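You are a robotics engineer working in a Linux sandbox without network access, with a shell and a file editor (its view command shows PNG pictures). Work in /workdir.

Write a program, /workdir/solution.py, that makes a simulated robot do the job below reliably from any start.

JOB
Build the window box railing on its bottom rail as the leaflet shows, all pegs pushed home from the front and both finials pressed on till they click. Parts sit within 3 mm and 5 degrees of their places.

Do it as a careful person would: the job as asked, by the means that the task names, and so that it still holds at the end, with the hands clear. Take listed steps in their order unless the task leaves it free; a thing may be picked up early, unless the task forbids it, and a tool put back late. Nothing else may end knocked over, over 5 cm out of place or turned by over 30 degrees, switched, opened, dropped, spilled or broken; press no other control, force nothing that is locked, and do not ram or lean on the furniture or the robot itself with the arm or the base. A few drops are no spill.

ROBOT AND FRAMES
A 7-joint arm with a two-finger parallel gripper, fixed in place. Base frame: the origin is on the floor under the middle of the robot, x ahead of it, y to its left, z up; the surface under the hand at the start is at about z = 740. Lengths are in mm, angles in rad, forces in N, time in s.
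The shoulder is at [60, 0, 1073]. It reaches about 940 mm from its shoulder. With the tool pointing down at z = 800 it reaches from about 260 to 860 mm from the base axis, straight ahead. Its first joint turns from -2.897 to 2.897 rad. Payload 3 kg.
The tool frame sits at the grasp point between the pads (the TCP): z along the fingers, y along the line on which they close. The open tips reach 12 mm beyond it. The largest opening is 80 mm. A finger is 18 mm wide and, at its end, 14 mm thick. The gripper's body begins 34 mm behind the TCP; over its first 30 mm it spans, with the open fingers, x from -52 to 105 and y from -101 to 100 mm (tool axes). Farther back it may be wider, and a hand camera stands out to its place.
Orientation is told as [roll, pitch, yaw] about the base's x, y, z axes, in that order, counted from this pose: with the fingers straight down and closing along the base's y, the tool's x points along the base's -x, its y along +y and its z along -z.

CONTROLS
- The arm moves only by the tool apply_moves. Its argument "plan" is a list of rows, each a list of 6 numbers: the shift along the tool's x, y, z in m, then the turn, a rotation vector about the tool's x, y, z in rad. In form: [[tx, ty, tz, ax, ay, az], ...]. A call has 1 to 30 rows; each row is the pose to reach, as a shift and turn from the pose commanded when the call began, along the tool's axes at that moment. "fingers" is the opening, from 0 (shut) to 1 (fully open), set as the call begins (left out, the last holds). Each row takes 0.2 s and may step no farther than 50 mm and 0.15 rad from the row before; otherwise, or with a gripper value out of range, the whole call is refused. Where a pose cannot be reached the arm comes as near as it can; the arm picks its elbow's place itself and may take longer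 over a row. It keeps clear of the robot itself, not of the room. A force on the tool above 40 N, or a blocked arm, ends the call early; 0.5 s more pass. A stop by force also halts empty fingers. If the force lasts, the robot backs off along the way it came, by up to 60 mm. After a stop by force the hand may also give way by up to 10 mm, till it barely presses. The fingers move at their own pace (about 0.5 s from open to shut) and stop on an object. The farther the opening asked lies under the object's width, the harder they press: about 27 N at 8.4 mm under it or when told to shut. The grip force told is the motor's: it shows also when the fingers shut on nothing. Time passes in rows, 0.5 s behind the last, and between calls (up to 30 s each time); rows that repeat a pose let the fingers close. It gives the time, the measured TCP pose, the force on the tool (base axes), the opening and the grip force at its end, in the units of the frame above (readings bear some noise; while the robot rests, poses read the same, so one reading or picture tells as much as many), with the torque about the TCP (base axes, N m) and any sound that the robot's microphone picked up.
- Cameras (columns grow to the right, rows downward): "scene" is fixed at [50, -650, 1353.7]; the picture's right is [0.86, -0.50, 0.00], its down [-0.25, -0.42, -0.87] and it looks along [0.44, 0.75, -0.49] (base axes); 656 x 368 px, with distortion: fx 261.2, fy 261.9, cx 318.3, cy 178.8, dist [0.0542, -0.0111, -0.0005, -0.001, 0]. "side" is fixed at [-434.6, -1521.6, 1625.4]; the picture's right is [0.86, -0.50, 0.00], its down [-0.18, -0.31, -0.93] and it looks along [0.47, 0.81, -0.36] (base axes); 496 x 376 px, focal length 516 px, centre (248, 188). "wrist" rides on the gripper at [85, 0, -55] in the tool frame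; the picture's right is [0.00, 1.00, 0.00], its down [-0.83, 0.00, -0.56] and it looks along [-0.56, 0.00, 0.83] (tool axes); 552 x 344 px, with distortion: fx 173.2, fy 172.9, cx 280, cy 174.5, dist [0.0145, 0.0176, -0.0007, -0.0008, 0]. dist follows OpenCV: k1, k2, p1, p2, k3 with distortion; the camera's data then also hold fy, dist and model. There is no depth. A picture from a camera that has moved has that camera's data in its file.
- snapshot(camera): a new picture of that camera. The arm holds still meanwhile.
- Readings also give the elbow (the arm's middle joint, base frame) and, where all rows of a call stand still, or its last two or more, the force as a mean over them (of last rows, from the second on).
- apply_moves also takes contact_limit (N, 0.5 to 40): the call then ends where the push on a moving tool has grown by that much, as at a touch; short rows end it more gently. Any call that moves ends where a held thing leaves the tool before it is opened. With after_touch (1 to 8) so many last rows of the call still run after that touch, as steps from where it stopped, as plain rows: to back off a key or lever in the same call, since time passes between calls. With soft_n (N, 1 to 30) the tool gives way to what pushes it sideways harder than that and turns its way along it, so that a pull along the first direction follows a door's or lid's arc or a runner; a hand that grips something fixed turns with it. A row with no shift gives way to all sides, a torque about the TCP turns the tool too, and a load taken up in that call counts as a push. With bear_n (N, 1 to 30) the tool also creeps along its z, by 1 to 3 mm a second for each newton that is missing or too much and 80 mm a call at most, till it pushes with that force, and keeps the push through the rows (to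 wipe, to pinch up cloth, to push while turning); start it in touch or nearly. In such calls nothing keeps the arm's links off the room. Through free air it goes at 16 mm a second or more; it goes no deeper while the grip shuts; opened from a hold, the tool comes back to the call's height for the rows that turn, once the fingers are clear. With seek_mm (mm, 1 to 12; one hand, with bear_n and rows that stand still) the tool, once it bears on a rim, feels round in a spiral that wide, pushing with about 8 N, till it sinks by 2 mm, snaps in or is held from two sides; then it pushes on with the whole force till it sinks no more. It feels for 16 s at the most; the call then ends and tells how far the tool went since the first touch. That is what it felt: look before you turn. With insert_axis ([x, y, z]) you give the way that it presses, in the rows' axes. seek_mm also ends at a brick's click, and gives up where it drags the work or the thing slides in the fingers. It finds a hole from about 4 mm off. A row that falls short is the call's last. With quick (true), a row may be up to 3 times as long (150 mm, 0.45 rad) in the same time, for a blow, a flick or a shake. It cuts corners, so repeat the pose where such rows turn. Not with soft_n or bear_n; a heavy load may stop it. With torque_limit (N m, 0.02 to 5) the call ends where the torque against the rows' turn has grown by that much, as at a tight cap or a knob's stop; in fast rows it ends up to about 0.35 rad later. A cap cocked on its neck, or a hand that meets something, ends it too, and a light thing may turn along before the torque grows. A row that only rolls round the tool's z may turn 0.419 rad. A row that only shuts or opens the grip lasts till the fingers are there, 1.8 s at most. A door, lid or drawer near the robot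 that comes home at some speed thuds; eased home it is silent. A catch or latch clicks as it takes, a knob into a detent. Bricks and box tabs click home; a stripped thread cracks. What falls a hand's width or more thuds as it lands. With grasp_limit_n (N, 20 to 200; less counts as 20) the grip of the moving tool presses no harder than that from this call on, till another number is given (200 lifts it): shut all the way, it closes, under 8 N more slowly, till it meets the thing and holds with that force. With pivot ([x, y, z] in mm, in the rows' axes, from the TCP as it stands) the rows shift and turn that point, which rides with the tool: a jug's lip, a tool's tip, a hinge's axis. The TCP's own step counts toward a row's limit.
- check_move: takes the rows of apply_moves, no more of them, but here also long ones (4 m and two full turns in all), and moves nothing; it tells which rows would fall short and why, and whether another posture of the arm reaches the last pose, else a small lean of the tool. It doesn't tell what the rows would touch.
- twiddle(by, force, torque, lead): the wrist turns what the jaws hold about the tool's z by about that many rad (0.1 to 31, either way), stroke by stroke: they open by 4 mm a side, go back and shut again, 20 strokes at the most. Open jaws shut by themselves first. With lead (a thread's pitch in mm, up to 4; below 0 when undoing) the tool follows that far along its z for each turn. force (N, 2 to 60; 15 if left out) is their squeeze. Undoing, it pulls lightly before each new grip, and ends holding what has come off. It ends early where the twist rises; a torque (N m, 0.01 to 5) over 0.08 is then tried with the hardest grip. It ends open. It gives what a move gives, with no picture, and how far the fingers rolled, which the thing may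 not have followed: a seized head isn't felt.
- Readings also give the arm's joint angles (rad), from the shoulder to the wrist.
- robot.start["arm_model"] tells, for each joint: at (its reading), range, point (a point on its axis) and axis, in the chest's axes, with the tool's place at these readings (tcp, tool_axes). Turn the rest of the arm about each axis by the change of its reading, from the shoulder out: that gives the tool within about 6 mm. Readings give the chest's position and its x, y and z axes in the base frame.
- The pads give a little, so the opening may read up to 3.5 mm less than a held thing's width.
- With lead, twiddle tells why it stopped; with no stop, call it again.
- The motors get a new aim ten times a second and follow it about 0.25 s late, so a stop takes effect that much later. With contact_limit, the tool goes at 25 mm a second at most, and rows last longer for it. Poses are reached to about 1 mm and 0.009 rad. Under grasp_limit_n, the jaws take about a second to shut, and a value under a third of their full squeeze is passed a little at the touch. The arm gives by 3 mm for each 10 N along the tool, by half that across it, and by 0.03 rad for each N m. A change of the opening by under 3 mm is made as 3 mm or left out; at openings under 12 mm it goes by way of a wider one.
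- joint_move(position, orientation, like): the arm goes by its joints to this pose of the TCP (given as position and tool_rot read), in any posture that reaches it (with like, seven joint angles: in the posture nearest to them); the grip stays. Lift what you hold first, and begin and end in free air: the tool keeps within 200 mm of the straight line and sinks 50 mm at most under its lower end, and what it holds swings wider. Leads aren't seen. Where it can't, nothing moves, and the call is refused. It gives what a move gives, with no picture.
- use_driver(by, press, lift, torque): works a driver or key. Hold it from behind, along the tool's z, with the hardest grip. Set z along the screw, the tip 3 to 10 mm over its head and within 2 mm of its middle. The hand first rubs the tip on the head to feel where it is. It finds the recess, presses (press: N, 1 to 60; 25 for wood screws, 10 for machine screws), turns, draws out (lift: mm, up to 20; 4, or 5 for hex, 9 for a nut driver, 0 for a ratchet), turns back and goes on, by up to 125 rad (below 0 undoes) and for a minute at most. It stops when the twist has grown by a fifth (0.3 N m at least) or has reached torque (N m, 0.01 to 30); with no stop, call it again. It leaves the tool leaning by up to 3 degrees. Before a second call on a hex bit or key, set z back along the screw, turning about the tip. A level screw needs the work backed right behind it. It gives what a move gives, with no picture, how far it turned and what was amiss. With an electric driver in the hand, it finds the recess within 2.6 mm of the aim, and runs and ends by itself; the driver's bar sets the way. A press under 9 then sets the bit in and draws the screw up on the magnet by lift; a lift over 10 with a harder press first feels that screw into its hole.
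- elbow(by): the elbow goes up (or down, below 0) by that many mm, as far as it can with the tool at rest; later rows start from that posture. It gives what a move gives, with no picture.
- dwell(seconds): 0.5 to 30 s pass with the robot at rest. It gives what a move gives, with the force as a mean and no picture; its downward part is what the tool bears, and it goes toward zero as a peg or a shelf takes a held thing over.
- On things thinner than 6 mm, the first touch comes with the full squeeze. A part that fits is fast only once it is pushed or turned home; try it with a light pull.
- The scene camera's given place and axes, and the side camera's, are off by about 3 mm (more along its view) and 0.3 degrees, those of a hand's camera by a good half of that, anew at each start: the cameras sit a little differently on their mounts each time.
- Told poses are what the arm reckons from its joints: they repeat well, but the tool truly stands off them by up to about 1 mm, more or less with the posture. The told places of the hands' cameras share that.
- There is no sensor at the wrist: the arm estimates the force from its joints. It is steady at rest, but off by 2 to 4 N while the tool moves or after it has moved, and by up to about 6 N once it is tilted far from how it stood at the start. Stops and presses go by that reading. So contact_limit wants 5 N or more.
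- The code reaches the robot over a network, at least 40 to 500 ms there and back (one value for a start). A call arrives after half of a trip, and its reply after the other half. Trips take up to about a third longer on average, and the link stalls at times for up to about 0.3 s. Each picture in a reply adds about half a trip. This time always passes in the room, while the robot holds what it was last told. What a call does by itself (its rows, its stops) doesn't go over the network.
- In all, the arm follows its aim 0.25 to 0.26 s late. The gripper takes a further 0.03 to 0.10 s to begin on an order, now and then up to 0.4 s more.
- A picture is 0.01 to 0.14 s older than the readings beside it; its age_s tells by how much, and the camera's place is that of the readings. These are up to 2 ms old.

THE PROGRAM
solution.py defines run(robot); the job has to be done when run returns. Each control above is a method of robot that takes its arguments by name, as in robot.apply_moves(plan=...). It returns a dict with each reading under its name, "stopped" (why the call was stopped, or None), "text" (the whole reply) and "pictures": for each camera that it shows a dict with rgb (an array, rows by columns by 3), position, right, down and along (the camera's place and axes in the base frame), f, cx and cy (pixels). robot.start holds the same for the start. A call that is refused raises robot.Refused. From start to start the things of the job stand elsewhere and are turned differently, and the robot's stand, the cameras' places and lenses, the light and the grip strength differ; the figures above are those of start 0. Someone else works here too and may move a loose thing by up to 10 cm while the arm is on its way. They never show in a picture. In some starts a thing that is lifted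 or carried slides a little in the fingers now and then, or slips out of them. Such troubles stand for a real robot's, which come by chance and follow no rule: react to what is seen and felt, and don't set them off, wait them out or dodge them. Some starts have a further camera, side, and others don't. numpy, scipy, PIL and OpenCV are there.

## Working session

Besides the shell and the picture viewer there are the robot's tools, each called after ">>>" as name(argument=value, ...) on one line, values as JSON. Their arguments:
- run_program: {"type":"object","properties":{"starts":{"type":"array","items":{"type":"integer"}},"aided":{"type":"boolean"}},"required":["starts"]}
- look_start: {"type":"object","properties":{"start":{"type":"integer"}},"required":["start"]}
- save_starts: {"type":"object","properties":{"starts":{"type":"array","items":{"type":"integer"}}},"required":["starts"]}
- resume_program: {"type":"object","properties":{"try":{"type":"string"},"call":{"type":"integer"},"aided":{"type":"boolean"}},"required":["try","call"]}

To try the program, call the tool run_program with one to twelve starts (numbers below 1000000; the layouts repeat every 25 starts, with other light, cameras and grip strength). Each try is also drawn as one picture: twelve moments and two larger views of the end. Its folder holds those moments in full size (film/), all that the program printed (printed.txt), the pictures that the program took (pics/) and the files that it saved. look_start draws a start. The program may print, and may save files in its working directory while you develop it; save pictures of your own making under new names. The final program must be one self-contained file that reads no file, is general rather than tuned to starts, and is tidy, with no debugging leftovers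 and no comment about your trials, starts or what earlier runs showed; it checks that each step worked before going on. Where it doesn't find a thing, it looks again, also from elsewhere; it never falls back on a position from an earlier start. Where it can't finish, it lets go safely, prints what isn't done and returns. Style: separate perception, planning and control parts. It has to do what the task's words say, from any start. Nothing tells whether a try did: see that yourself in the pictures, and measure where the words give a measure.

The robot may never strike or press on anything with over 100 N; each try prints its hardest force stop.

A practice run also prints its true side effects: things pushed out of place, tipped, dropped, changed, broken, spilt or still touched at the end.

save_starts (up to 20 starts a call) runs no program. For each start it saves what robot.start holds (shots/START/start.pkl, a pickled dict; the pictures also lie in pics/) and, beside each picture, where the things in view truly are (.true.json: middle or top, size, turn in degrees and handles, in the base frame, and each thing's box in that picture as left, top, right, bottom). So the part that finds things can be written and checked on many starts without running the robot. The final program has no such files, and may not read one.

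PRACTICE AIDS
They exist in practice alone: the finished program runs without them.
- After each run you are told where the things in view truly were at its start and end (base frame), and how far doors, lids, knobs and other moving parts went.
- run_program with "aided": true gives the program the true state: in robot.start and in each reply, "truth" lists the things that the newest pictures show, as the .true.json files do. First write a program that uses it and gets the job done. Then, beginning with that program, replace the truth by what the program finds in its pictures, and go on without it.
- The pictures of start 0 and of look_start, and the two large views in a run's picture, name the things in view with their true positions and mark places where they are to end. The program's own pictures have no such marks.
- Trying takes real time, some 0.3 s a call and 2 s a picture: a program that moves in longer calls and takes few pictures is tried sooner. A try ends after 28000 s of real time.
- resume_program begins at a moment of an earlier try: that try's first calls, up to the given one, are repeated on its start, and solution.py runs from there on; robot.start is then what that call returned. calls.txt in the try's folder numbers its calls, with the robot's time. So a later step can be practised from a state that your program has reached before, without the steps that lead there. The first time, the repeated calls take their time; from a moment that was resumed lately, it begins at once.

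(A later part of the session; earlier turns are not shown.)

```bash
cd /workdir; cat src/e_control.py
```

```text
# ======================================================================================
# CONTROL
# ======================================================================================

BENCH_HEIGHT = 740.0

# Viewpoints: the point looked at, and the camera's distance, elevation and azimuth in degrees.
SURVEY = (((-60, 310, 0), 400, 75, 0), ((-80, 100, 0), 400, 65, 70), ((-60, -260, 0), 380, 68, 75),
          ((170, -320, 0), 390, 70, 55), ((130, -320, 0), 380, 65, 0), ((-130, -300, 0), 350, 85, 0),
          ((110, -330, 0), 390, 72, -65), ((-90, -200, 0), 390, 65, -70), ((-60, 0, 0), 360, 78, 0))
CLOSE_SEARCH = (((-200, 330, 0), 290, 80, 20), ((120, 330, 0), 380, 72, 0), ((60, 120, 0), 370, 86, -70),
                ((60, -120, 0), 370, 86, 70), ((-80, 130, 20), 290, 55, 0), ((-80, -110, 20), 290, 55, 0),
                ((-200, -120, 0), 290, 88, 0), ((-70, -330, 0), 250, 60, 20), ((-160, -340, 0), 260, 75, -50),
                ((170, -340, 0), 280, 80, 25))
INSPECTION = (((-20, -170, 150), 270, 35, 20), ((-20, 0, 140), 300, 40, 0), ((-20, 170, 150), 270, 40, 15))

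# Where to try when a part misses a mouth, in steps across and along the line the fingers close on.
HOPS = ((0, 0), (1, 0), (-1, 0), (0, 1), (0, -1), (2, 0), (-2, 0), (1, 1), (-1, -1), (1, -1), (-1, 1), (3, 0), (-3, 0))
TOUCH = 8.0          # the push that counts as a touch, in N
EMPTY = 3.5          # the fingers hold nothing when they shut further than this
HOME = 2.0           # how far from its place a part may be found
ROUNDS = 16          # how many moves and setbacks one seat may take


class Setback(Exception):
    """Something did not go as planned; the robot can look again and try anew."""


class Refusal(Setback):
    """The robot would not make a move."""


class Arm:
    """The robot's controls and readings, told in the bench's frame."""

    def __init__(self, robot):
        self.robot, self.reading = robot, robot.start
        self.frame, self.mount = np.eye(4), np.eye(4)
        self.aim = self.tool     # the pose that the arm was last told to hold
        self.clicks, self.traits = 0, []

    @property
    def tool(self):
        rotation = Rotation.from_euler("xyz", self.reading["tool_rot"]).as_matrix()
        return inverse(self.frame) @ pose(rotation, self.reading["position"]) @ TOOL_DOWN

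    @property
    def joints(self):
        return np.array(self.reading["joint angles"])

    @property
    def opening(self):
        return self.reading["gripper_width"]

    def reframe(self, frame):
        self.frame, self.aim = self.frame @ frame, inverse(frame) @ self.aim

    def command(self, control, **arguments):
        """Run a control; True if it ran to its end."""
        try:
            self.reading = control(**arguments)
        except self.robot.Refused as refusal:
            raise Refusal(f"a move was refused: {refusal}") from None
        self.clicks += any(sound in str(self.reading.get("heard")) for sound in ("snap", "click"))
        return not self.reading["stopped"]

    def slide(self, target, step, **limits):
        """Go straight to a pose in rows of a given length; True unless something stops the tool."""
        distance, angle = apart(self.aim, target)
        count = 1 + int(max(distance / step, angle / 0.12))
        for poses in np.array_split(between(self.aim, target, np.arange(1, count + 1) / count), 1 + count // 31):
            rows = to_twist(inverse(self.aim) @ poses) * np.repeat([1e-3, 1], 3)
            if not self.command(self.robot.apply_moves, plan=rows.tolist(), **limits):
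                line = between(self.aim, poses[-1], np.linspace(0, 1, 400))
                distance, angle = apart(self.tool, line)
                self.aim = line[np.argmin(distance + 30 * angle)] if distance.min() < 4 else self.tool
                if "left the tool" in self.reading["stopped"]:
                    raise Setback("the part has slipped out")
                return False
            self.aim = poses[-1]
        return True

    def go(self, target, step=30.0):
        """Go straight through free air."""
        if not self.slide(target, step) or apart(self.tool, target)[0] > 12:
            raise Setback(f"the arm was stopped: {self.reading['stopped']}")

    def edge_in(self, target, distance=30.0):
        """Go straight to a pose, and the last of the way so warily that a touch does no harm."""
        before, length = self.aim, apart(self.aim, target)[0]
        if length > distance + 8:
            self.go(between(before, target, 1 - distance / length), 22.0)
        for _ in range(6):
            left = apart(self.tool, target)[0]
            if self.slide(target, 5.0, contact_limit=1.5 * TOUCH):
                return
            if left - apart(self.tool, target)[0] < 1:
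                break
        self.go(between(self.aim, before, 0.5), 8.0)
        raise Setback("something is in the way")

    def line_up(self, target):
        """Go to a pose, and make up for it if the arm sags or has drifted."""
        self.go(target, 12.0)
        if apart(self.tool, target)[0] > 1.0:
            self.go(moved(self.aim, (target - self.tool)[:3, 3] * 0.8))

    def feel(self, target, way, force, beyond=0.0):
        """Go along a way till level with a pose, or till a push bars it; gives how far short the tool stops.

        The arm sometimes feels a push where there is none, so only one that lasts counts.
        """
        short = (target - self.tool)[:3, 3] @ way
        end = moved(self.aim, (short + beyond) * way)
        for attempt in range(8):
            arrived = self.slide(end, 3.0, contact_limit=force)
            before, short = short, (target - self.tool)[:3, 3] @ way
            if arrived or short < 0.3 or (attempt and before - short < 0.8):
                break
        return short

    def swing(self, tool, joints):
        """Go by the joints to a posture."""
        told = self.frame @ tool
        orientation = Rotation.from_matrix((told @ TOOL_DOWN)[:3, :3]).as_euler("xyz")
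        arrived = self.command(self.robot.joint_move, position=told[:3, 3].tolist(),
                               orientation=orientation.tolist(), like=joints.tolist())
        self.aim = tool if arrived else self.tool
        if not arrived:
            raise Setback(f"the arm was stopped: {self.reading['stopped']}")

    def set_fingers(self, opening):
        self.command(self.robot.apply_moves, plan=[[0.0] * 6], fingers=float(np.clip(opening / WIDEST, 0, 1)))

    def view_of(self, picture):
        self.traits.append(camera_traits(picture["rgb"]))
        hand = [Body(HAND_BODY, self.tool)] + [Body(FINGER, jaw) for jaw in jaws(self.tool, self.opening)]
        view = View(picture, hand, np.median(self.traits[:12], 0))
        view.pose = inverse(self.frame) @ view.pose @ self.mount
        return view

    def look(self):
        return self.view_of(self.robot.snapshot(camera="wrist")["pictures"]["wrist"])


class Builder:
    """Carries out the leaflet's steps, checking each one."""

    def __init__(self, robot):
        self.arm = Arm(robot)
        self.random = np.random.default_rng(1)
        self.scene = Scene(self.random)
        self.planner = None
        self.held, self.grip, self.width = None, None, 0.0
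        self.filled = {}          # the part that is home in each seat
        self.pressed = set()      # the seats whose parts have been pressed home
        self.disputed = []        # places where a close view did not show what the survey had found
        self.close_views = []     # such views, for the next survey

    # ---- getting about

    def move_frame(self, bench, views=()):
        """Adopt a better pose of the bench, given in the present frame."""
        self.arm.reframe(bench)
        for view in views:
            view.reframe(bench)
        self.planner = Planner(Kinematics(self.arm.robot.start, self.arm.frame), self.scene.parts, self.random)

    def travel(self, tool, joints):
        """Take the hand, with what it holds, clear of everything to a pose in a posture near the one given."""
        arm, planner = self.arm, self.planner
        if not planner.in_line(arm.joints, tool, joints):
            for stride in (0.8, 0.8, 0.55, 0.4):
                postures = planner.route(arm.joints, planner.posture(tool, joints), arm.opening, self.held, self.grip, stride)
                if postures is not None and self.follow(postures):
                    break
            else:
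                raise Setback("there is no free way for the arm")
        if self.held:
            arm.edge_in(tool)
        else:
            arm.go(tool, 22.0)

    def follow(self, postures):
        """Go along a route; False if the robot refuses a part of it."""
        frames = self.planner.arm.forward(postures)
        if apart(self.arm.tool, frames[0])[0] > 5:
            self.arm.go(frames[0])
        try:
            for frame, posture in zip(frames[1:], postures[1:]):
                self.arm.swing(frame, posture)
        except Refusal:
            return False
        return True

    # ---- looking

    def views_from(self, viewpoints):
        """Pictures from those of some viewpoints that the empty hand can get to."""
        views = []
        for spot in viewpoints:
            if vantage := self.planner.vantage(*spot, self.arm.joints):
                with suppress(Setback):
                    self.travel(vantage.tool, vantage.joints)
                    if self.arm.opening < WIDEST - 5:
                        self.arm.set_fingers(WIDEST)
                    views.append(self.arm.look())
        if not views:
            raise Setback("the camera cannot get a view")
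        return views

    def find_bench(self):
        """Find the bench, calibrate the wrist camera on it and find the things on it."""
        pictures = self.arm.robot.start["pictures"]
        views = [self.arm.view_of(pictures["wrist"]), View(pictures["scene"])]
        for _ in range(3):
            self.move_frame(locate_bench(views, BENCH_HEIGHT, self.random)[0])
            views = self.views_from(SURVEY)
            found, _ = Backdrop(views, []).best_poses(np.eye(4)[None], *bench_pattern(self.random, 600, 12),
                                                      np.array([60, 60, 0, 0, 0, 0.12]), self.random)
            self.move_frame(found[0], views)
            bench, self.arm.mount, match = calibrate(views, FIXED)
            self.move_frame(bench)
            if match > 0.55:
                return self.take_stock(views)
            for view in views:
                view.reframe(inverse(self.arm.frame))
            self.move_frame(inverse(self.arm.frame))
            self.arm.mount = np.eye(4)
        raise Setback("the bottom rail is not found")

    def take_stock(self, views):
        """Find all the parts in some views of the whole bench, and look more closely for any that are not seen."""
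        self.scene.update(views)
        if any(map(self.scene.missing, KINDS)):
            self.scene.update(views + self.views_from(CLOSE_SEARCH))
        for seat, part in list(self.filled.items()):
            if part not in self.scene.parts:
                del self.filled[seat]

    def survey(self):
        close_views, self.close_views = self.close_views, []
        self.take_stock(self.views_from(SURVEY) + close_views)

    def check(self, part):
        """See where a part is: from where the hand stands or, failing that, from two more sides."""
        if not self.scene.confirm(part, [self.arm.look()]):
            spots = [(part.pose[:3, 3], 210, 55, azimuth) for azimuth in (-30, 30)]
            if not self.scene.confirm(part, self.views_from(spots)):
                self.scene.parts.remove(part)
                raise Setback(f"the {part.kind.name} is not where it should be")

    def recheck(self, part):
        """Look at a part just before taking it; one that a second survey found at the same place is trusted."""
        view, spot = self.arm.look(), part.pose[:3, 3]
        if self.scene.confirm(part, [view]):
            if part.kind is POST:
                self.scene.tell_ends(part, view)
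        elif all(np.linalg.norm(spot - other) > 4 for other in self.disputed):
            self.disputed.append(spot)
            self.close_views = [view]
            self.scene.parts.remove(part)
            raise Setback(f"the {part.kind.name} is not where it was")

    # ---- handling

    def pick(self, transfer):
        """Take a part up; False if it lies otherwise than was planned for."""
        arm, part, hold, planned = self.arm, transfer.part, transfer.pick, transfer.part.pose
        grasp = inverse(planned) @ hold.tool
        arm.set_fingers(self.planner.opening(hold.tool, hold.width, part))
        self.travel(hold.tool @ shift(z=-STAND_OFF), hold.joints)
        self.recheck(part)
        distance, angle = apart(planned, part.pose)
        if distance > 4 or angle > 0.1:
            return False
        tool = part.pose @ grasp
        arm.line_up(tool @ shift(z=-26))
        if arm.feel(tool, tool[:3, 2], TOUCH) > 2.5:
            self.let_go(arm.opening)
            raise Setback(f"the fingers met something at the {part.kind.name}")
        arm.set_fingers(0)
        if -4 < arm.opening - hold.width < 2:
            grasp = grasp @ from_twist(to_twist(inverse(tool) @ arm.tool) * [1, 0, 1, 0, 1, 0])
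        elif transfer.seat is None and 6 < arm.opening < hold.width:
            grasp = settled_grasp(part.kind, grasp, arm.opening)
        else:
            self.let_go(max(hold.width, arm.opening) + 8)
            raise Setback(f"the fingers missed the {part.kind.name}")
        self.held, self.grip, self.width = part, inverse(grasp), arm.opening + 0.7
        arm.go(moved(arm.aim, transfer.lift), 8.0)
        return True

    def let_go(self, opening):
        """Open the fingers and draw them back."""
        self.arm.set_fingers(opening)
        self.held = None
        self.arm.go(self.arm.aim @ shift(z=-STAND_OFF), 10.0)

    def check_grip(self):
        """See how the held part sits in the fingers now; True if it has not shifted."""
        arm, part = self.arm, self.held
        if abs(arm.opening + 0.7 - self.width) > 3:
            self.width = arm.opening + 0.7
            raise Setback(f"the {part.kind.name} has slipped")
        part.pose = believed = arm.tool @ self.grip
        self.scene.in_hand(part, arm.tool, arm.look())
        self.grip = inverse(arm.tool) @ part.pose
        return part.pose is believed

    def bring(self, seat, joints):
        """Carry the held part to the mouth of a seat; gives the pose that the part is to be let go at."""
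        for _ in range(3):
            put = self.planner.put(self.held, self.grip, self.width, seat, joints)
            if put is None:
                break
            goal, joints = put.tool @ self.grip, put.joints
            self.travel(moved(put.tool, seat.travel), put.joints)
            if not seat.depth or self.check_grip():
                return goal
        raise Setback(f"the {self.held.kind.name} cannot be put in with this grip")

    def insert(self, seat, goal):
        """Feel for a seat's mouth with the held part and push it in; gives how far short of the goal it stops."""
        arm, stroke, beyond = self.arm, seat.depth - seat.short, 0.0 if seat.short else 3.0
        across, back = unit(cross(arm.tool[:3, 1], seat.way)), seat.travel
        for hop in seat.catch * np.array(HOPS) @ [across, cross(seat.way, across)]:
            tool = moved(goal, hop) @ inverse(self.grip)
            arm.line_up(moved(tool, back))
            short = arm.feel(tool, seat.way, TOUCH, beyond)
            if 1.5 < short < stroke - 2.5:
                short = arm.feel(tool, seat.way, seat.force, beyond)
            if short < max(5.0, 0.5 * stroke):
                return max(short, 0.0)
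            back = -(max(short, stroke) + 6) * seat.way
            arm.go(moved(arm.aim, back + short * seat.way), 8.0)
        raise Setback(f"the {self.held.kind.name} does not go in")

    def put(self, seat, joints):
        """Put the held part in a seat or on the bench, and see that it stays."""
        arm, part = self.arm, self.held
        goal, clicks = self.bring(seat, joints), arm.clicks
        if seat.depth:
            part.pose = moved(goal, -self.insert(seat, goal) * seat.way)
        else:
            arm.feel(goal @ inverse(self.grip), seat.way, TOUCH, 25.0)
            part.pose = moved(arm.tool @ self.grip, (goal - arm.tool @ self.grip)[2, 3] * Z)
        self.pressed.discard(seat)
        if seat.clicks and arm.clicks > clicks:
            self.pressed.add(seat)
        self.let_go(self.planner.opening(arm.tool, self.width, part))
        self.check(part)

    def set_down(self):
        """Put the held part on a free spot."""
        plan = self.planner.set_down(self.held, self.grip, self.width, self.arm.joints)
        if plan is None:
            raise Setback(f"there is no place for the {self.held.kind.name}")
        try:
            self.put(plan[0], plan[1].joints)
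        except Setback:
            self.planner.shunned.append(plan[1].tool)
            raise

    def transfer(self, transfer):
        """Take a part to its next place; a grasp that leads to a setback is shunned from then on."""
        hold = transfer.pick
        try:
            if self.pick(transfer):
                hold = transfer.put or hold
                self.check_grip()
                if transfer.seat:
                    self.put(transfer.seat, hold.joints)
                else:
                    self.set_down()
        except Setback:
            self.planner.shunned.append(hold.tool)
            raise

    def drag(self, drag):
        """Push a part over the bench with the shut fingertips, or bear on it and draw it."""
        arm, part, tool = self.arm, drag.part, drag.touch.tool
        self.planner.shunned.append(tool)
        arm.set_fingers(0)
        self.travel(tool @ shift(z=-STAND_OFF), drag.touch.joints)
        arm.line_up(tool @ shift(z=-26))
        if arm.feel(tool, tool[:3, 2], TOUCH, 3.0 * drag.bearing) < 5:
            arm.slide(moved(arm.aim, -1.5 * drag.bearing * Z), 3.0)
            arm.slide(moved(arm.aim, drag.stroke), 4.0, contact_limit=20.0)
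            part.pose = moved(part.pose, (arm.tool - tool)[:3, 3] * [1, 1, 0])
        arm.go(arm.aim @ shift(z=-25), 8.0)
        views = self.views_from(SURVEY)
        self.scene.parts.remove(part)
        self.take_stock(views)

    def press(self, part, seat, forces):
        """Press a part home with the shut fingertips, ever harder."""
        arm, gap = self.arm, max(seat.misfit(part)[0], 0.0)
        home = Seat(moved(seat.pose, (part.pose - seat.pose)[:3, 3] + gap * seat.way), seat.way, hover=8.0)
        hold = self.planner.press(part, home, gap, arm.joints)
        if hold is None:
            raise Setback(f"the {part.kind.name} cannot be pressed")
        start, clicks = moved(hold.tool, -(gap + home.hover) * seat.way), arm.clicks
        arm.set_fingers(0)
        self.travel(start @ shift(z=-20), hold.joints)
        arm.line_up(start)
        end = moved(arm.aim, (gap + home.hover + 20) * seat.way)
        for force in forces:
            arm.slide(end, 2.0, contact_limit=force)
            if seat.clicks and arm.clicks > clicks:
                break
        short = max((hold.tool - arm.tool)[:3, 3] @ seat.way, 0.0)
        part.pose = moved(part.pose, (gap - short) * seat.way)
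        if arm.clicks > clicks or not seat.clicks:
            self.pressed.add(seat)
        arm.go(start, 8.0)
        arm.go(start @ shift(z=-STAND_OFF), 15.0)
        arm.set_fingers(40)
        self.check(part)

    def free_hand(self):
        """Set down whatever the fingers still hold; True if they are empty then."""
        for _ in range(5):
            with suppress(Setback):
                if self.held:
                    self.arm.set_fingers(0)
                if self.held and self.arm.opening < EMPTY:
                    self.scene.parts.remove(self.held)
                    self.held = None
                if self.held:
                    self.set_down()
        return not self.held

    # ---- the job

    def advance(self, kind, seat, round_number):
        """Do the next thing toward filling a seat."""
        part = next((part for part in self.scene.parts if part.kind is kind and seat.holds(part)), None)
        if part is None:
            move = self.planner.next_move(kind, seat, round_number < ROUNDS / 2)
            if move is None:
                raise Setback(f"no {kind.name} can be brought in")
            return self.drag(move) if isinstance(move, Drag) else self.transfer(move)
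        if seat.presses and seat not in self.pressed:
            return self.press(part, seat, seat.presses)
        if seat.misfit(part)[0] > HOME:
            self.press(part, seat, (18, 30, 40) if seat.presses else (15, 25))
        if seat.misfit(part)[0] < HOME + 0.8:
            part.built, self.filled[seat] = True, part

    def inspect(self):
        """Look over what has been built, and open the seats again whose parts are not home."""
        views = self.views_from(INSPECTION)
        for seat, part in list(self.filled.items()):
            if self.scene.doubts(part, views) or (self.scene.confirm(part, views, 1.0) and seat.misfit(part)[0] > HOME + 0.8):
                part.built = False
                del self.filled[seat]

    def open_seats(self):
        return [(name, kind, seat) for name, kind, seats in STEPS for seat in seats if seat not in self.filled]

    def build(self):
        self.find_bench()
        rounds = Counter()
        while self.open_seats():
            _, kind, seat = self.open_seats()[0]
            rounds[seat] += 1
            if rounds[seat] > ROUNDS:
                raise Setback(f"a {kind.name} could not be put in its place")
            try:
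                self.advance(kind, seat, rounds[seat])
                if not self.open_seats():
                    self.inspect()
            except Setback:
                holding = self.held
                if not self.free_hand():
                    raise
                if holding not in self.scene.parts:
                    self.survey()

    def leave(self):
        """Let go safely, take the hand clear, and tell what is not done."""
        with suppress(Setback):
            if self.planner and self.free_hand():
                self.views_from(SURVEY[-1:])
        undone = Counter(name for name, _, _ in self.open_seats())
        print("Not done:", ", ".join(f"{name} ({count} not in place)" for name, count in undone.items()))


def run(robot):
    builder = Builder(robot)
    try:
        builder.build()
    except Setback as setback:
        print(f"Giving up: {setback}.")
        builder.leave()
    else:
        print("The railing is built.")
```

```bash
cd /workdir; cat src/c_perception.py
```

```text
# ======================================================================================
# PERCEPTION
# ======================================================================================

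# How each material looks under neutral light: its tint (red less green, green less blue) at some
# levels of brightness, the spread of that tint, and the mean and spread of its brightness.
COLOURS = {
    OTHER: ({0: (3, 2), 255: (1, 2)}, (13, 14), (110, 70)),
    GREEN: ({0: (-8, 9), 25: (-17, 15), 55: (-22, 15), 120: (-27, 13)}, (4.5, 4.5), (60, 32)),
    BROWN: ({0: (10, 0), 24: (25, 20), 55: (39, 33), 110: (41, 19)}, (6, 8), (52, 27)),
    TAN: ({10: (13, 12), 35: (16, 33), 80: (22, 39), 200: (29, 50)}, (5, 6.5), (105, 52)),
    RED: ({0: (18, 0), 38: (77, 10), 60: (104, 10), 110: (116, 1)}, (15, 6), (50, 32)),
    CREAM: ({40: (8, 17), 220: (6, 22)}, (4, 4), (135, 58)),
    BLACK: ({0: (0, 0), 40: (-2, -4)}, (4.5, 5), (10, 15)),
    PAPER: ({0: (4, 4), 220: (0, 3)}, (4.5, 4.5), (180, 60)),
}
BURNT = 242
MOST_GAIN = 3.0
EDGE_NOISE, SWELLING = 0.6, 0.3
EDGE_WORTH = 20.0


def colour_mixtures():
    """The share of each pure colour in the look of each material: shade, holes and print."""
    shares = 0.9 * np.eye(HAND + 1, len(COLOURS))
    shares[:, [OTHER, BLACK]] += 0.06, 0.04
    shares[PAPER, [PAPER, BROWN, TAN, RED]] = 0.65, 0.12, 0.08, 0.05
    shares[OTHER, [OTHER, PAPER, TAN, BROWN]] = 0.55, 0.2, 0.1, 0.05
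    return shares


def camera_traits(rgb):
    """The tint that a camera gives to white and grey things, and its exposure where that is unusual."""
    pixels = np.asarray(rgb, np.float32).reshape(-1, 3)
    tints, (red, green, blue) = -np.diff(pixels), pixels.T
    pale = (abs(green - 180) < 60) & (abs(tints) < 26).all(1)
    bench = green[(2 * green - red - blue > 0.17 * green + 2) & (red < 1.12 * green) & (blue < green)]
    level = np.median(bench) if len(bench) > 500 else 75.0
    return np.r_[np.median(tints[pale], 0) if pale.any() else (0, 0), (level / np.clip(level, 45, 110)) ** 1.5]


def material_likelihoods(rgb, tint, exposure):
    """For each material, how well it accounts for each pixel's colour (log likelihood).

    A channel that is burnt out is taken to be as bright as the material would have it, and tells less.
    """
    seen, burnt, pure = rgb.reshape(-1, 3).T / exposure, rgb.reshape(-1, 3).T > BURNT, []
    for knots, spreads, (mean, spread) in map(COLOURS.get, sorted(COLOURS)):
        def typical(brightness):
            return np.array([np.interp(brightness, list(knots), levels) + cast * np.minimum(brightness / 100, 1)
                             for levels, cast in zip(zip(*knots.values()), tint)])

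        red, green, blue = seen
        blue = np.maximum(blue, burnt[2] * (mean - (1, 2) @ typical(mean) / 3))
        for _ in range(3 if exposure > 1 else 1):
            red_less_green, green_less_blue = typical((red + green + blue) / 3)
            green = np.maximum(seen[1], burnt[1] * (blue + green_less_blue))
            red = np.maximum(seen[0], burnt[0] * (green + red_less_green))
        brightness, widths = (red + green + blue) / 3, np.c_[[*spreads, spread]]
        errors = np.vstack([(red - green, green - blue) - typical(brightness), brightness - mean]) / widths
        widths = np.where(burnt, np.sqrt(widths * np.c_[[13, 14, 70]]), widths)
        pure.append(np.exp(-0.5 * np.square(errors).sum(0)) / widths.prod(0))
    return np.log(colour_mixtures() @ np.array(pure) + 1e-8).astype(np.float32)


@dataclass(eq=False)
class Body:
    """A shape at a pose."""
    shape: Shape
    pose: np.ndarray


@dataclass(eq=False)
class Part(Body):
    """A part of the kit, where it is believed to be."""
    kind: Kind
    built: bool = False


FIXED = [Body(shape, np.eye(4)) for shape in FIXTURES]


@lru_cache
def pixel_rays(size, focal, centre, distortion):
    """The ray through each pixel of a camera, in its own axes and scaled to a depth of one."""
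    pixels = np.stack(np.meshgrid(*map(np.arange, size)), -1).reshape(-1, 1, 2)
    flat = cv2.undistortPointsIter((pixels - np.array(centre)) / focal, np.eye(3), np.array(distortion),
                                   None, None, (3, 30, 1e-6))
    return np.c_[flat[:, 0], np.ones(len(flat))]


class View:
    """One picture with its camera; hand lists the bodies of the gripper that hide a part of it."""

    def __init__(self, picture, hand=(), traits=None):
        rgb = np.asarray(picture["rgb"], np.float32)
        *tint, exposure = camera_traits(rgb) if traits is None else traits
        self.rgb = rgb / np.float32(exposure ** 0.5)
        self.size = self.rgb.shape[1::-1]
        self.focal = picture["f"], picture.get("fy", picture["f"])
        self.centre = picture["cx"] - 0.5, picture["cy"] - 0.5
        self.distortion = tuple(map(float, picture.get("dist", np.zeros(5))))
        axes = np.array([picture["right"], picture["down"], picture["along"]]).T
        self.pose = pose(Rotation.from_matrix(axes).as_matrix(), picture["position"])
        self.hand = list(hand)
        self.likelihood = material_likelihoods(rgb, tint, exposure)

    @property
    def eye(self):
        return self.pose[:3, 3]

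    def reframe(self, frame):
        """Tell the camera's place in another frame, given that frame's pose in the present one."""
        for item in [self] + self.hand:
            item.pose = inverse(frame) @ item.pose

    def project(self, points):
        """Pixels and depths of points."""
        local = (points - self.eye) @ self.pose[:3, :3]
        depth = local[..., 2]
        x, y = (np.clip(local[..., k] / np.maximum(depth, 1e-3), -4, 4) for k in (0, 1))
        k1, k2, p1, p2, k3 = self.distortion
        r2 = np.minimum(x * x + y * y, 4.5)
        gain = 1 + r2 * (k1 + r2 * (k2 + r2 * k3)) + 2 * (p1 * y + p2 * x)
        return np.stack([x * gain + p2 * r2, y * gain + p1 * r2], -1) * self.focal + self.centre, depth

    def rays(self, numbers=slice(None)):
        """The rays through the pixels with these numbers."""
        return pixel_rays(self.size, self.focal, self.centre, self.distortion)[numbers] @ self.pose[:3, :3].T

    def holds(self, pixels, border=0):
        x, y = pixels[..., 0], pixels[..., 1]
        return (x >= border) & (y >= border) & (x <= self.size[0] - 1 - border) & (y <= self.size[1] - 1 - border)

    def pixels_round(self, body):
        """The numbers of the pixels in a box that holds all of the body's picture."""
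        pixels, depth = self.project(place(body.pose, body.shape.bounds.points))
        if depth.max() < 20:
            return np.zeros(0, int)
        pixels = pixels[depth >= 20]
        low = np.clip(pixels.min(0) - 12, 0, self.size).astype(int)
        high = np.clip(pixels.max(0) + 12, 0, self.size).astype(int)
        return (np.arange(low[1], high[1])[:, None] * self.size[0] + np.arange(low[0], high[0])).ravel()

    def gain(self, numbers, material, instead_of):
        """How much better one material accounts for these pixels than another."""
        gain = self.likelihood[material, numbers] - self.likelihood[instead_of, numbers]
        return np.clip(gain, -MOST_GAIN, MOST_GAIN)


def cast(bodies, eye, rays):
    """What each ray meets first: its depth, its material and the number of its body."""
    depth = np.full(len(rays), np.inf)
    material, number = np.full(len(rays), OTHER), np.full(len(rays), -1)
    for k, body in enumerate(bodies):
        axes = body.pose[:3, :3]
        reach, stuff = body.shape.hit((eye - body.pose[:3, 3]) @ axes, rays @ axes)
        nearer = reach < depth
        depth[nearer], material[nearer], number[nearer] = reach[nearer], stuff[nearer], k
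    return depth, material, number


def visible_edges(view, body, bodies):
    """The edge samples of a body that the view shows, with what lies on either side."""
    points, tangents, outward, kind, material = body.shape.edges(place(inverse(body.pose), view.eye))
    points = place(body.pose, points)
    tangents, outward = tangents @ body.pose[:3, :3].T, outward @ body.pose[:3, :3].T
    pixels, depth = view.project(points)
    across = unit(cross(points - view.eye, tangents))
    across *= np.sign((across * outward).sum(1))[:, None]
    along = view.project(points + 0.1 * tangents)[0] - pixels
    normals = unit(along[:, ::-1] * [1, -1])
    normals *= np.sign((normals * (view.project(points + 0.1 * across)[0] - pixels)).sum(1))[:, None]
    keep = np.flatnonzero((depth > 20) & view.holds(pixels, 6)
                          & (np.linalg.norm(along, axis=1) * depth > 0.03 * view.focal[0]))
    rays = (points[keep] - view.eye) / depth[keep, None]
    step = across[keep] * 2.2 / view.focal[0]
    scene = [body] + [other for other in bodies if other is not body] + view.hand
    reach, stuff, number = (a.reshape(3, -1) for a in cast(scene, view.eye, np.vstack([rays - step, rays, rays + step])))
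    hidden = (reach[1] < depth[keep] - 2.5) | ((number > 0) & (reach < depth[keep] - 8)).any(0) | (stuff == HAND).any(0)
    hidden |= (kind[keep] != RIM) & (reach[2] < depth[keep] - 8)
    keep, beyond = keep[~hidden], stuff[2][~hidden]
    return dict(index=keep, points=points[keep], pixels=pixels[keep], normals=normals[keep], kind=kind[keep],
                material=material[keep], beyond=beyond, depth=depth[keep])


def find_edges(view, edges, reach):
    """For each edge sample, how many pixels outward the picture shows it, and how surely."""
    steps = np.arange(-reach - 3, reach + 3.1, 0.5)
    normals = edges["normals"][:, None]
    line = edges["pixels"][:, None] + steps[:, None] * normals
    sideways = normals[..., ::-1] * [1, -1]
    colour = sum(cv2.remap(view.rgb, (line + k * sideways).astype(np.float32), None, cv2.INTER_CUBIC,
                           borderMode=cv2.BORDER_REPLICATE) for k in (-0.8, 0, 0.8)) / 3
    slope = ndimage.gaussian_filter1d(colour, 1.2, axis=1, order=1) * 2
    strength = np.linalg.norm(slope, axis=2)
    strength[edges["kind"] == RIM] *= slope[edges["kind"] == RIM].sum(2) < 0
    peak = (strength >= np.roll(strength, 1, 1)) & (strength > np.roll(strength, -1, 1)) & (abs(steps) <= reach)
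    best = (peak * strength * np.exp(-(steps / reach) ** 2)).argmax(1)
    rows = np.arange(len(best))
    before, top, after = (strength[rows, best + k] for k in (-1, 0, 1))
    offset = steps[best] + 0.25 * (after - before) / np.maximum(2 * top - before - after, 1e-6)
    return offset, peak[rows, best] * np.clip((top - 2.5) / 10, 0, 1)


def edge_equations(view, body, bodies, reach):
    """Weighted linear equations for the twist of a body, in its own frame, that fits its edges.

    A seventh unknown is how many pixels its outline looks swollen. Also tells how well each edge
    sample already lies on an edge of the picture.
    """
    edges = visible_edges(view, body, bodies)
    if not len(edges["points"]):
        return np.zeros((0, 7)), np.zeros(0), np.zeros(0)
    offset, sure = find_edges(view, edges, reach)
    points, axes = edges["points"], body.pose[:3, :3]
    slope = np.stack([((view.project(points + 0.1 * axis)[0] - edges["pixels"]) * edges["normals"]).sum(1) / 0.1
                      for axis in axes.T], 1)
    rows = np.c_[slope, cross(place(inverse(body.pose), points), slope), edges["kind"] == OUTLINE]
    weight = np.sqrt(sure / (1 + (offset / (0.3 * reach)) ** 2)) / EDGE_NOISE
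    return rows * weight[:, None], offset * weight, sure * np.exp(-(offset / (0.6 * reach)) ** 2)


def twist_map(frame):
    """The matrix that tells a twist given in a frame as a twist in that frame's parent."""
    axes = frame[:3, :3]
    return np.block([[axes, cross(frame[:3, 3], axes.T).T], [np.zeros((3, 3)), axes]])


def fit(body, views, bodies, spread=(8.0, 8.0, 8.0, 0.2, 0.2, 0.2), frame=None, reaches=(4, 3, 2, 2, 1.5)):
    """Move a body onto its edges in the views, and tell how well each edge sample then matches.

    spread is the doubt about its pose beforehand, as a twist in the given frame (or its own).
    """
    first = body.pose
    prior = twist_map(np.eye(4) if frame is None else inverse(frame) @ first) / np.array(spread)[:, None]
    for reach in reaches:
        rows, offsets, match = map(np.concatenate, zip(*(edge_equations(view, body, bodies, reach) for view in views)))
        offsets = np.r_[offsets, -prior @ to_twist(inverse(first) @ body.pose), 0]
        system = np.vstack([rows, linalg.block_diag(prior, 1 / SWELLING)])
        body.pose = body.pose @ from_twist(np.linalg.lstsq(system, offsets, rcond=None)[0][:6])
    return match


def shown_pixels(view, body, bodies):
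    """The numbers of the pixels that show a body, with its material and what lies behind it there."""
    numbers = view.pixels_round(body)
    depth, material, _ = cast([body], view.eye, view.rays(numbers))
    numbers, depth, material = (a[np.isfinite(depth)] for a in (numbers, depth, material))
    behind, backdrop, _ = cast([other for other in bodies if other is not body] + view.hand, view.eye, view.rays(numbers))
    shown = (depth < behind) & (backdrop != HAND)
    return numbers[shown], material[shown], backdrop[shown]


def support(body, views, bodies, most=MOST_GAIN):
    """How much better the views' colours are accounted for with the body than without it."""
    return sum(np.minimum(view.gain(*shown_pixels(view, body, bodies)), most).sum() for view in views)


class Backdrop:
    """What the known bodies account for in some views, to score guesses at further things."""

    def __init__(self, views, bodies):
        self.views = views
        self.layers = [cast(list(bodies) + view.hand, view.eye, view.rays())[:2] for view in views]

    def add(self, body):
        for view, (depth, material) in zip(self.views, self.layers):
            numbers = view.pixels_round(body)
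            reach, stuff, _ = cast([body], view.eye, view.rays(numbers))
            nearer = reach < depth[numbers]
            depth[numbers[nearer]], material[numbers[nearer]] = reach[nearer], stuff[nearer]

    def gain(self, points, materials):
        """The gain from having these materials at these points: a mean over the views that show each."""
        total, count = 0, 1.5
        for view, (depth, backdrop) in zip(self.views, self.layers):
            pixels, distance = view.project(points)
            shown = view.holds(pixels) & (distance > 20)
            numbers = ((pixels[..., 1] + 0.5).astype(int) * view.size[0] + (pixels[..., 0] + 0.5).astype(int)) * shown
            behind = backdrop[numbers]
            shown &= (distance < depth[numbers]) & (behind != HAND)
            total = total + shown * view.gain(numbers, materials, behind)
            count = count + (shown & (behind != materials))
        return total / count

    def score(self, guesses, points, materials):
        placed = points @ np.swapaxes(guesses[..., :3, :3], -1, -2) + guesses[..., None, :3, 3]
        return self.gain(placed, materials).mean(-1)

    def best_poses(self, guesses, points, materials, spread, random):
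< truncated lines 292-310 >
...rst guess at the bench's pose, from the colours of what is fixed on it, and its score."""
    points, materials = bench_pattern(random, 330, 200)
    guesses = random_yaws(random, 30000)
    bearing = np.arctan2(guesses[:, 1, 0], guesses[:, 0, 0]) + random.uniform(-0.9, 0.9, len(guesses))
    distance = random.uniform(400, 850, len(guesses))
    guesses[:, :3, 3] = np.c_[distance * np.cos(bearing), distance * np.sin(bearing), np.full(len(guesses), height)]
    backdrop = Backdrop(views, [])
    scores = np.concatenate([backdrop.score(batch, points[::3], materials[::3]) for batch in np.array_split(guesses, 10)])
    found, scores = backdrop.best_poses(guesses[np.argsort(-scores)[:1000]], points, materials,
                                        np.array([150, 150, 0, 0, 0, 0.4]), random)
    return found[0], scores[0]


def bench_pattern(random, count, margin):
    """Points on top of the bench and its fixtures, with their materials: as many of each material.

    They lie within a margin of a change of colour.
    """
    spots = np.stack(np.meshgrid(*map(np.arange, BENCH_LOW - 9, BENCH_HIGH - 80, (3, 3)), [0.0]), -1)[:, :, 0]
    eye = np.array([0.0, 0.0, 1e5])
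    depth, material, _ = cast(FIXED + [Body(LEAFLET.shape, LEAFLET_PLACE)] * (margin > 50), eye, spots.reshape(-1, 3) - eye)
    colours, width = material.reshape(spots.shape[:2]), 1 + 2 * int(margin / 3)
    near = (ndimage.maximum_filter(colours, width) != ndimage.minimum_filter(colours, width)).ravel()
    chosen = np.concatenate([random.choice(np.flatnonzero(near & (material == stuff)), share * count // 9)
                             for stuff, share in ((GREEN, 3), (BROWN, 2), (TAN, 2), (PAPER, 1), (BLACK, 1))
                             if stuff in material])
    return eye + depth[chosen, None] * (spots.reshape(-1, 3)[chosen] - eye), material[chosen]


def calibrate(views, bodies, mount=np.eye(4)):
    """Fit the views to the landmarks' edges: where the bench is, and how the camera sits on the hand.

    Each view is corrected in place. Gives the bench's pose in the frame that the views had, the
    camera's offset from its told pose, and the share of edge samples that match.
    """
    told = [view.pose @ inverse(mount) for view in views]
    spread = np.r_[30, 30, 10, 0.002, 0.002, 0.1, [1.5] * 3, [0.004] * 3, ([0.3] * 3 + [0.001] * 3) * len(views)]
    twists = np.zeros((2 + len(views), 6))
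    twists[1] = to_twist(mount)
    for reach in (7, 5, 4, 3, 2, 2, 1.5, 1.5):
        system, offsets, matches = [np.diag(1 / spread)], [-twists.ravel() / spread], []
        for (k, view), landmark in itertools.product(enumerate(views), FIXED[:len(LANDMARKS)]):
            rows, offset, match = edge_equations(view, landmark, bodies, reach)
            block = np.zeros((len(rows), 2 + len(views), 6))
            block[:, 0] = rows[:, :6]
            block[:, 1] = block[:, 2 + k] = -rows[:, :6] @ twist_map(view.pose)
            system.append(block.reshape(len(rows), spread.size))
            offsets.append(offset)
            matches.append(match)
        twists += np.linalg.lstsq(np.vstack(system), np.concatenate(offsets), rcond=None)[0].reshape(-1, 6)
        bench, mount, *errors = from_twist(twists)
        for view, first, error in zip(views, told, errors):
            view.pose = inverse(bench) @ first @ mount @ error
    for body in (body for view in views for body in view.hand):
        body.pose = inverse(bench) @ body.pose
    return bench, mount, np.concatenate(matches).mean()


def skin_points(shape, random, count=70):
    """Points just under a shape's surface, more of them toward its ends, with their materials."""
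    low, high = shape.vertices.min(0), shape.vertices.max(0)
    shares = np.where(high - low > 100, random.beta(0.5, 0.5, (90 * count, 3)), random.random((90 * count, 3)))
    points = low + shares * (high - low)
    distances = np.array([solid.distance(points) for solid in shape.solids])
    skin = np.flatnonzero(abs(distances.min(0) + 1.5) < 1.2)[:count]
    return points[skin], np.array([solid.material for solid in shape.solids])[distances.argmin(0)[skin]]


def merit(body, guess, views, bodies, reach=2.5):
    """How well the colours and edges in the views bear out a body at a pose."""
    others = [other for other in bodies if other is not body]
    body = Body(body.shape, guess)
    match = np.concatenate([edge_equations(view, body, others, reach)[2] for view in views])
    return support(body, views, others, most=1.0) + EDGE_WORTH * (match - 0.35).sum()


def settle(part, views, bodies, guesses=None):
    """Fit a part to the views, trying the poses that look much like the best of some guesses.

    Edges alone would not turn it end for end, slide it along its length or roll it over.
    """
    def fitted(guess):
        part.pose = guess
        fit(part, views, bodies)
        return part.pose

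    def best(choices, reach=2.5):
        return max(choices, key=lambda guess: merit(part, guess, views, bodies, reach))

    found, results = best([fitted(guess) for guess in ([part.pose] if guesses is None else guesses)]), []
    ends = found, found @ part.kind.end_for_end
    for guess in [end for end in ends if end[2, 2] > -0.75] or ends:
        for changes in part.kind.lookalikes:
            guess = fitted(best(guess @ changes))
        results.append(fitted(guess))
    part.pose = best(results, 1.5)


def search(kind, backdrop, bodies, random):
    """The likeliest part of a kind among what the backdrop leaves unexplained."""
    points, materials = skin_points(kind.shape, random)
    spots = np.mgrid[-320:330:9, -470:490:9, 5:100:11].reshape(3, -1).T.astype(float)
    gain = backdrop.gain(spots, kind.shape.solids[0].material)
    seeds = spots[random.choice(np.argsort(-gain)[:kind.shape.vertices.std(0).max().astype(int) * 12], 3000)]
    guesses = random_yaws(random, len(seeds)) @ np.array(kind.rests)[random.integers(len(kind.rests), size=len(seeds))]
    guesses[:, :3, 3] = seeds - (guesses[:, :3, :3] @ random.choice(points, len(seeds))[..., None])[..., 0]
    lowest = (guesses[:, 2, :3] @ kind.shape.vertices.T).min(1)
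    guesses[:, 2, 3] = np.where(random.random(len(seeds)) < 0.5, -lowest, np.maximum(guesses[:, 2, 3], -lowest))
    size = np.linalg.norm(points, axis=1).max()
    spread = np.repeat([10 + size / 4, 0.1 + 30 / size], 3)
    found, _ = backdrop.best_poses(guesses, points, materials, spread, random)
    part = Part(kind.shape, found[0], kind)
    settle(part, backdrop.views, bodies, found)
    return part


def usual_places(kind):
    """For each place that is made for a kind of part, the poses that it may have there."""
    places = [[seat.backed(distance) for distance in np.arange(0, seat.short + 1, 4)] for seat in SEATS[kind]]
    return places + [[frame] for frame in TRAY_PLACES if kind is PEG]


def likeliest(kind, guesses, views, bodies):
    """A part at the best of some poses that are each nearly right or quite wrong."""
    part = Part(kind.shape, guesses[0], kind)
    part.pose = max(guesses, key=lambda guess: merit(part, guess, views, bodies))
    fit(part, views, bodies, (1.5, 1.5, 1.5, 0.02, 0.02, 0.02), reaches=(2, 2, 1.5))
    return part


def boards_in_rack(backdrop, bodies):
    """The boards that stand or lean in the rack, told by the colours of their tops or else by their edges."""
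    top = np.mgrid[0:1, -16:17:4, 62:75:4].reshape(3, -1).T
    leans = turn(np.outer(np.arange(-4, 5, 2), DEG * Y)) @ shift(z=78)
    boards = {}
    for x, y in RACK_SLOTS:
        guesses = shift(x, y, RACK_FLOOR) @ leans
        gains = [backdrop.score(guesses, top, kind.shape.solids[0].material) for kind in (HEART, FIR)]
        if np.max(gains) > 0.1 and all(np.linalg.norm(body.pose[:2, 3] - (x, y)) > 12 for body in bodies):
            kind = (HEART, FIR)[np.max(gains, 1).argmax()]
            boards[Part(kind.shape, guesses[np.max(gains, 0).argmax()], kind)] = np.max(gains)
    bodies = bodies + list(boards)
    for board in boards:
        guesses = shift(*board.pose[:3, 3]) @ shift(*board.pose[:3, 2] * -78) @ leans
        board.pose = max(guesses, key=lambda guess: merit(board, guess, backdrop.views, bodies))
        fit(board, backdrop.views, bodies, (2.0, 2.0, 0.5, 0.02, 0.04, 0.03), reaches=(2, 1.5))
    return [board for board in sorted(boards, key=boards.get, reverse=True)
            if boards[board] > 0.6 or likeness(board, backdrop.views, bodies)[1] > 0.4]


def find_leaflet(backdrop, bodies, random):
    """The leaflet, which stands somewhere behind the rail."""
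    level = np.array([1.0, 1.0, 0.0, 0.0, 0.0, 0.003])
    guesses = LEAFLET_PLACE @ from_twist(random.normal(size=(1000, 6)) * 60 * level)
    found, _ = backdrop.best_poses(guesses, *skin_points(LEAFLET.shape, random, 200), 60 * level, random)
    leaflet = Part(LEAFLET.shape, found[0], LEAFLET)
    fit(leaflet, backdrop.views, bodies, 20 * level + 1e-4, reaches=(7, 5, 4, 3, 2, 2))
    return leaflet


def likeness(body, views, bodies):
    """How well the views bear out a body: by colour and by edges (1 each at best), and on how many pixels."""
    gains, area = [], 0
    for view in views:
        numbers, material, _ = shown_pixels(view, body, bodies)
        inner = np.isin(numbers[:, None] + np.add.outer([-1, 1], [-view.size[0], view.size[0]]).ravel(), numbers).all(1)
        gains.append(np.minimum(view.gain(numbers[inner], material[inner], OTHER), 1.0))
        area += len(numbers)
    gains = np.concatenate(gains)
    match = np.concatenate([edge_equations(view, body, bodies, 2.5)[2] for view in views])
    return gains.sum() / (len(gains) + 1), match.sum() / (len(match) + 1), area


class Scene:
    """What is believed about the loose things on the bench."""

    def __init__(self, random):
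        self.parts, self.random = [], random

    @property
    def bodies(self):
        return FIXED + self.parts

    def missing(self, kind):
        return kind.count - sum(part.kind is kind for part in self.parts)

    def update(self, views):
        """Forget what is no longer where it was, fit the rest anew and search for what is missing.

        A part that was built in is given up only if it turns up elsewhere.
        """
        for part in self.parts:
            if part.kind is not LEAFLET:
                fit(part, views, self.bodies, (0.5, 0.5, 0.5, 0.01, 0.01, 0.01), reaches=(3, 2, 1.5))
        doubted = [part for part in self.parts if part.kind is LEAFLET or self.doubts(part, views)]
        self.parts[:] = [part for part in self.parts if part not in doubted]
        backdrop, found = Backdrop(views, self.bodies), []

        def adopt(part):
            self.parts.append(part)
            backdrop.add(part)

        adopt(find_leaflet(backdrop, self.bodies, self.random))
        for board in boards_in_rack(backdrop, self.bodies):
            if self.missing(board.kind):
                adopt(board)
        for kind in KINDS:
            for guesses in usual_places(kind):
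                if self.missing(kind) and self.vacant(guesses[0]):
                    part = likeliest(kind, guesses, views, self.bodies)
                    if self.believable(part, views, strictly=True):
                        adopt(part)
            for _ in range(self.missing(kind) + 2):
                if self.missing(kind) and self.believable(part := search(kind, backdrop, self.bodies, self.random), views):
                    adopt(part)
                    found.append(part)
        for part in found if len(found) > 1 else ():
            if part.kind is not PEG:
                settle(part, views, self.bodies)
        for part in doubted:
            if part.built and self.missing(part.kind) and self.vacant(part.pose):
                self.parts.append(part)

    def vacant(self, frame):
        return all(np.linalg.norm((frame - part.pose)[:3, 3]) > 12 for part in self.parts)

    def doubts(self, part, views):
        colour, edges, area = likeness(part, views, self.bodies)
        return area > 250 and colour + edges < (0.3 if part.built else 0.9)

    def believable(self, part, views, strictly=False):
        colour, edges, area = likeness(part, views, self.bodies)
        return (colour > 0.5 + 0.2 * strictly and edges > (0.6 if strictly or part.kind is PEG else 0.4)
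                and support(part, views, self.bodies) > max(300, area) and part.pose[1, 3] < 465)

    def confirm(self, part, views, doubt=1.5):
        """Fit a part to views from close by, then with a wider reach; False where they do not bear it out."""
        before = part.pose
        for spread, reaches, enough in ((doubt, (5, 4, 3, 2, 1.5), 1.05), (4 * doubt, (12, 9, 7, 5, 4, 3, 2, 1.5), 1.35)):
            fit(part, views, self.bodies, np.repeat([spread, spread / 50], 3), reaches=reaches)
            colour, edges, _ = likeness(part, views, self.bodies)
            sunk = place(part.pose, part.shape.vertices)[:, 2].min() < -6
            if colour > 0.2 and edges > 0.45 and colour + edges > enough and not sunk:
                return True
            part.pose = before
        return False

    def tell_ends(self, post, view):
        """Make sure, from close by, which way round a post lies."""
        rivals = [post.pose @ flip @ roll for flip in (np.eye(4), POST.end_for_end) for roll in turns_about(Z, 4)[:2]]
        post.pose = max(rivals, key=lambda guess: merit(post, guess, [view], self.bodies, 1.5))

    def in_hand(self, part, tool, view):
        """See whether a held part has sunk or turned between the pads.

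        One view along the pads tells little, so the part keeps its pose unless another is clearly better.
        """
        believed, down = part.pose, -tool[2, :3]
        pads = tool @ shift(z=4) @ turn(np.arctan2(down[0], down[2]) * Y)
        others = [body for body in self.bodies if body is not part]

        def unlikeliness(guess):
            distance, angle = apart(pads, guess @ inverse(believed) @ pads)
            return distance / 100 + angle / 2

        def worth(guess, reach):
            return merit(part, guess, [view], self.bodies, reach) - 400 * unlikeliness(guess)

        def fitted(guess, play):
            trial = Body(part.shape, guess)
            fit(trial, [view], others, (0.4, 0.6, play, 0.005, play / 70, 0.005), pads, (3, 2, 1.5))
            colour, edges, _ = likeness(trial, [view], others)
            return edges + min(colour, 0.6) - unlikeliness(trial.pose), trial.pose

        usual, near = fitted(believed, 0.4)
        if usual < 1.2 and part.kind not in (HEART, FIR):
            twists = np.mgrid[0:1, 0:1, 0:13:4, 0:1, -0.48:0.5:0.04, 0:1].reshape(6, -1).T
            guesses = sorted(pads @ from_twist(twists) @ inverse(pads) @ believed, key=lambda guess: -worth(guess, 4))
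            score, found = max((fitted(guess, 1.5) for guess in guesses[:4]), key=lambda result: result[0])
            if score > max(usual + 0.15, 1.05) and worth(found, 2) > worth(near, 2):
                part.pose = found
```

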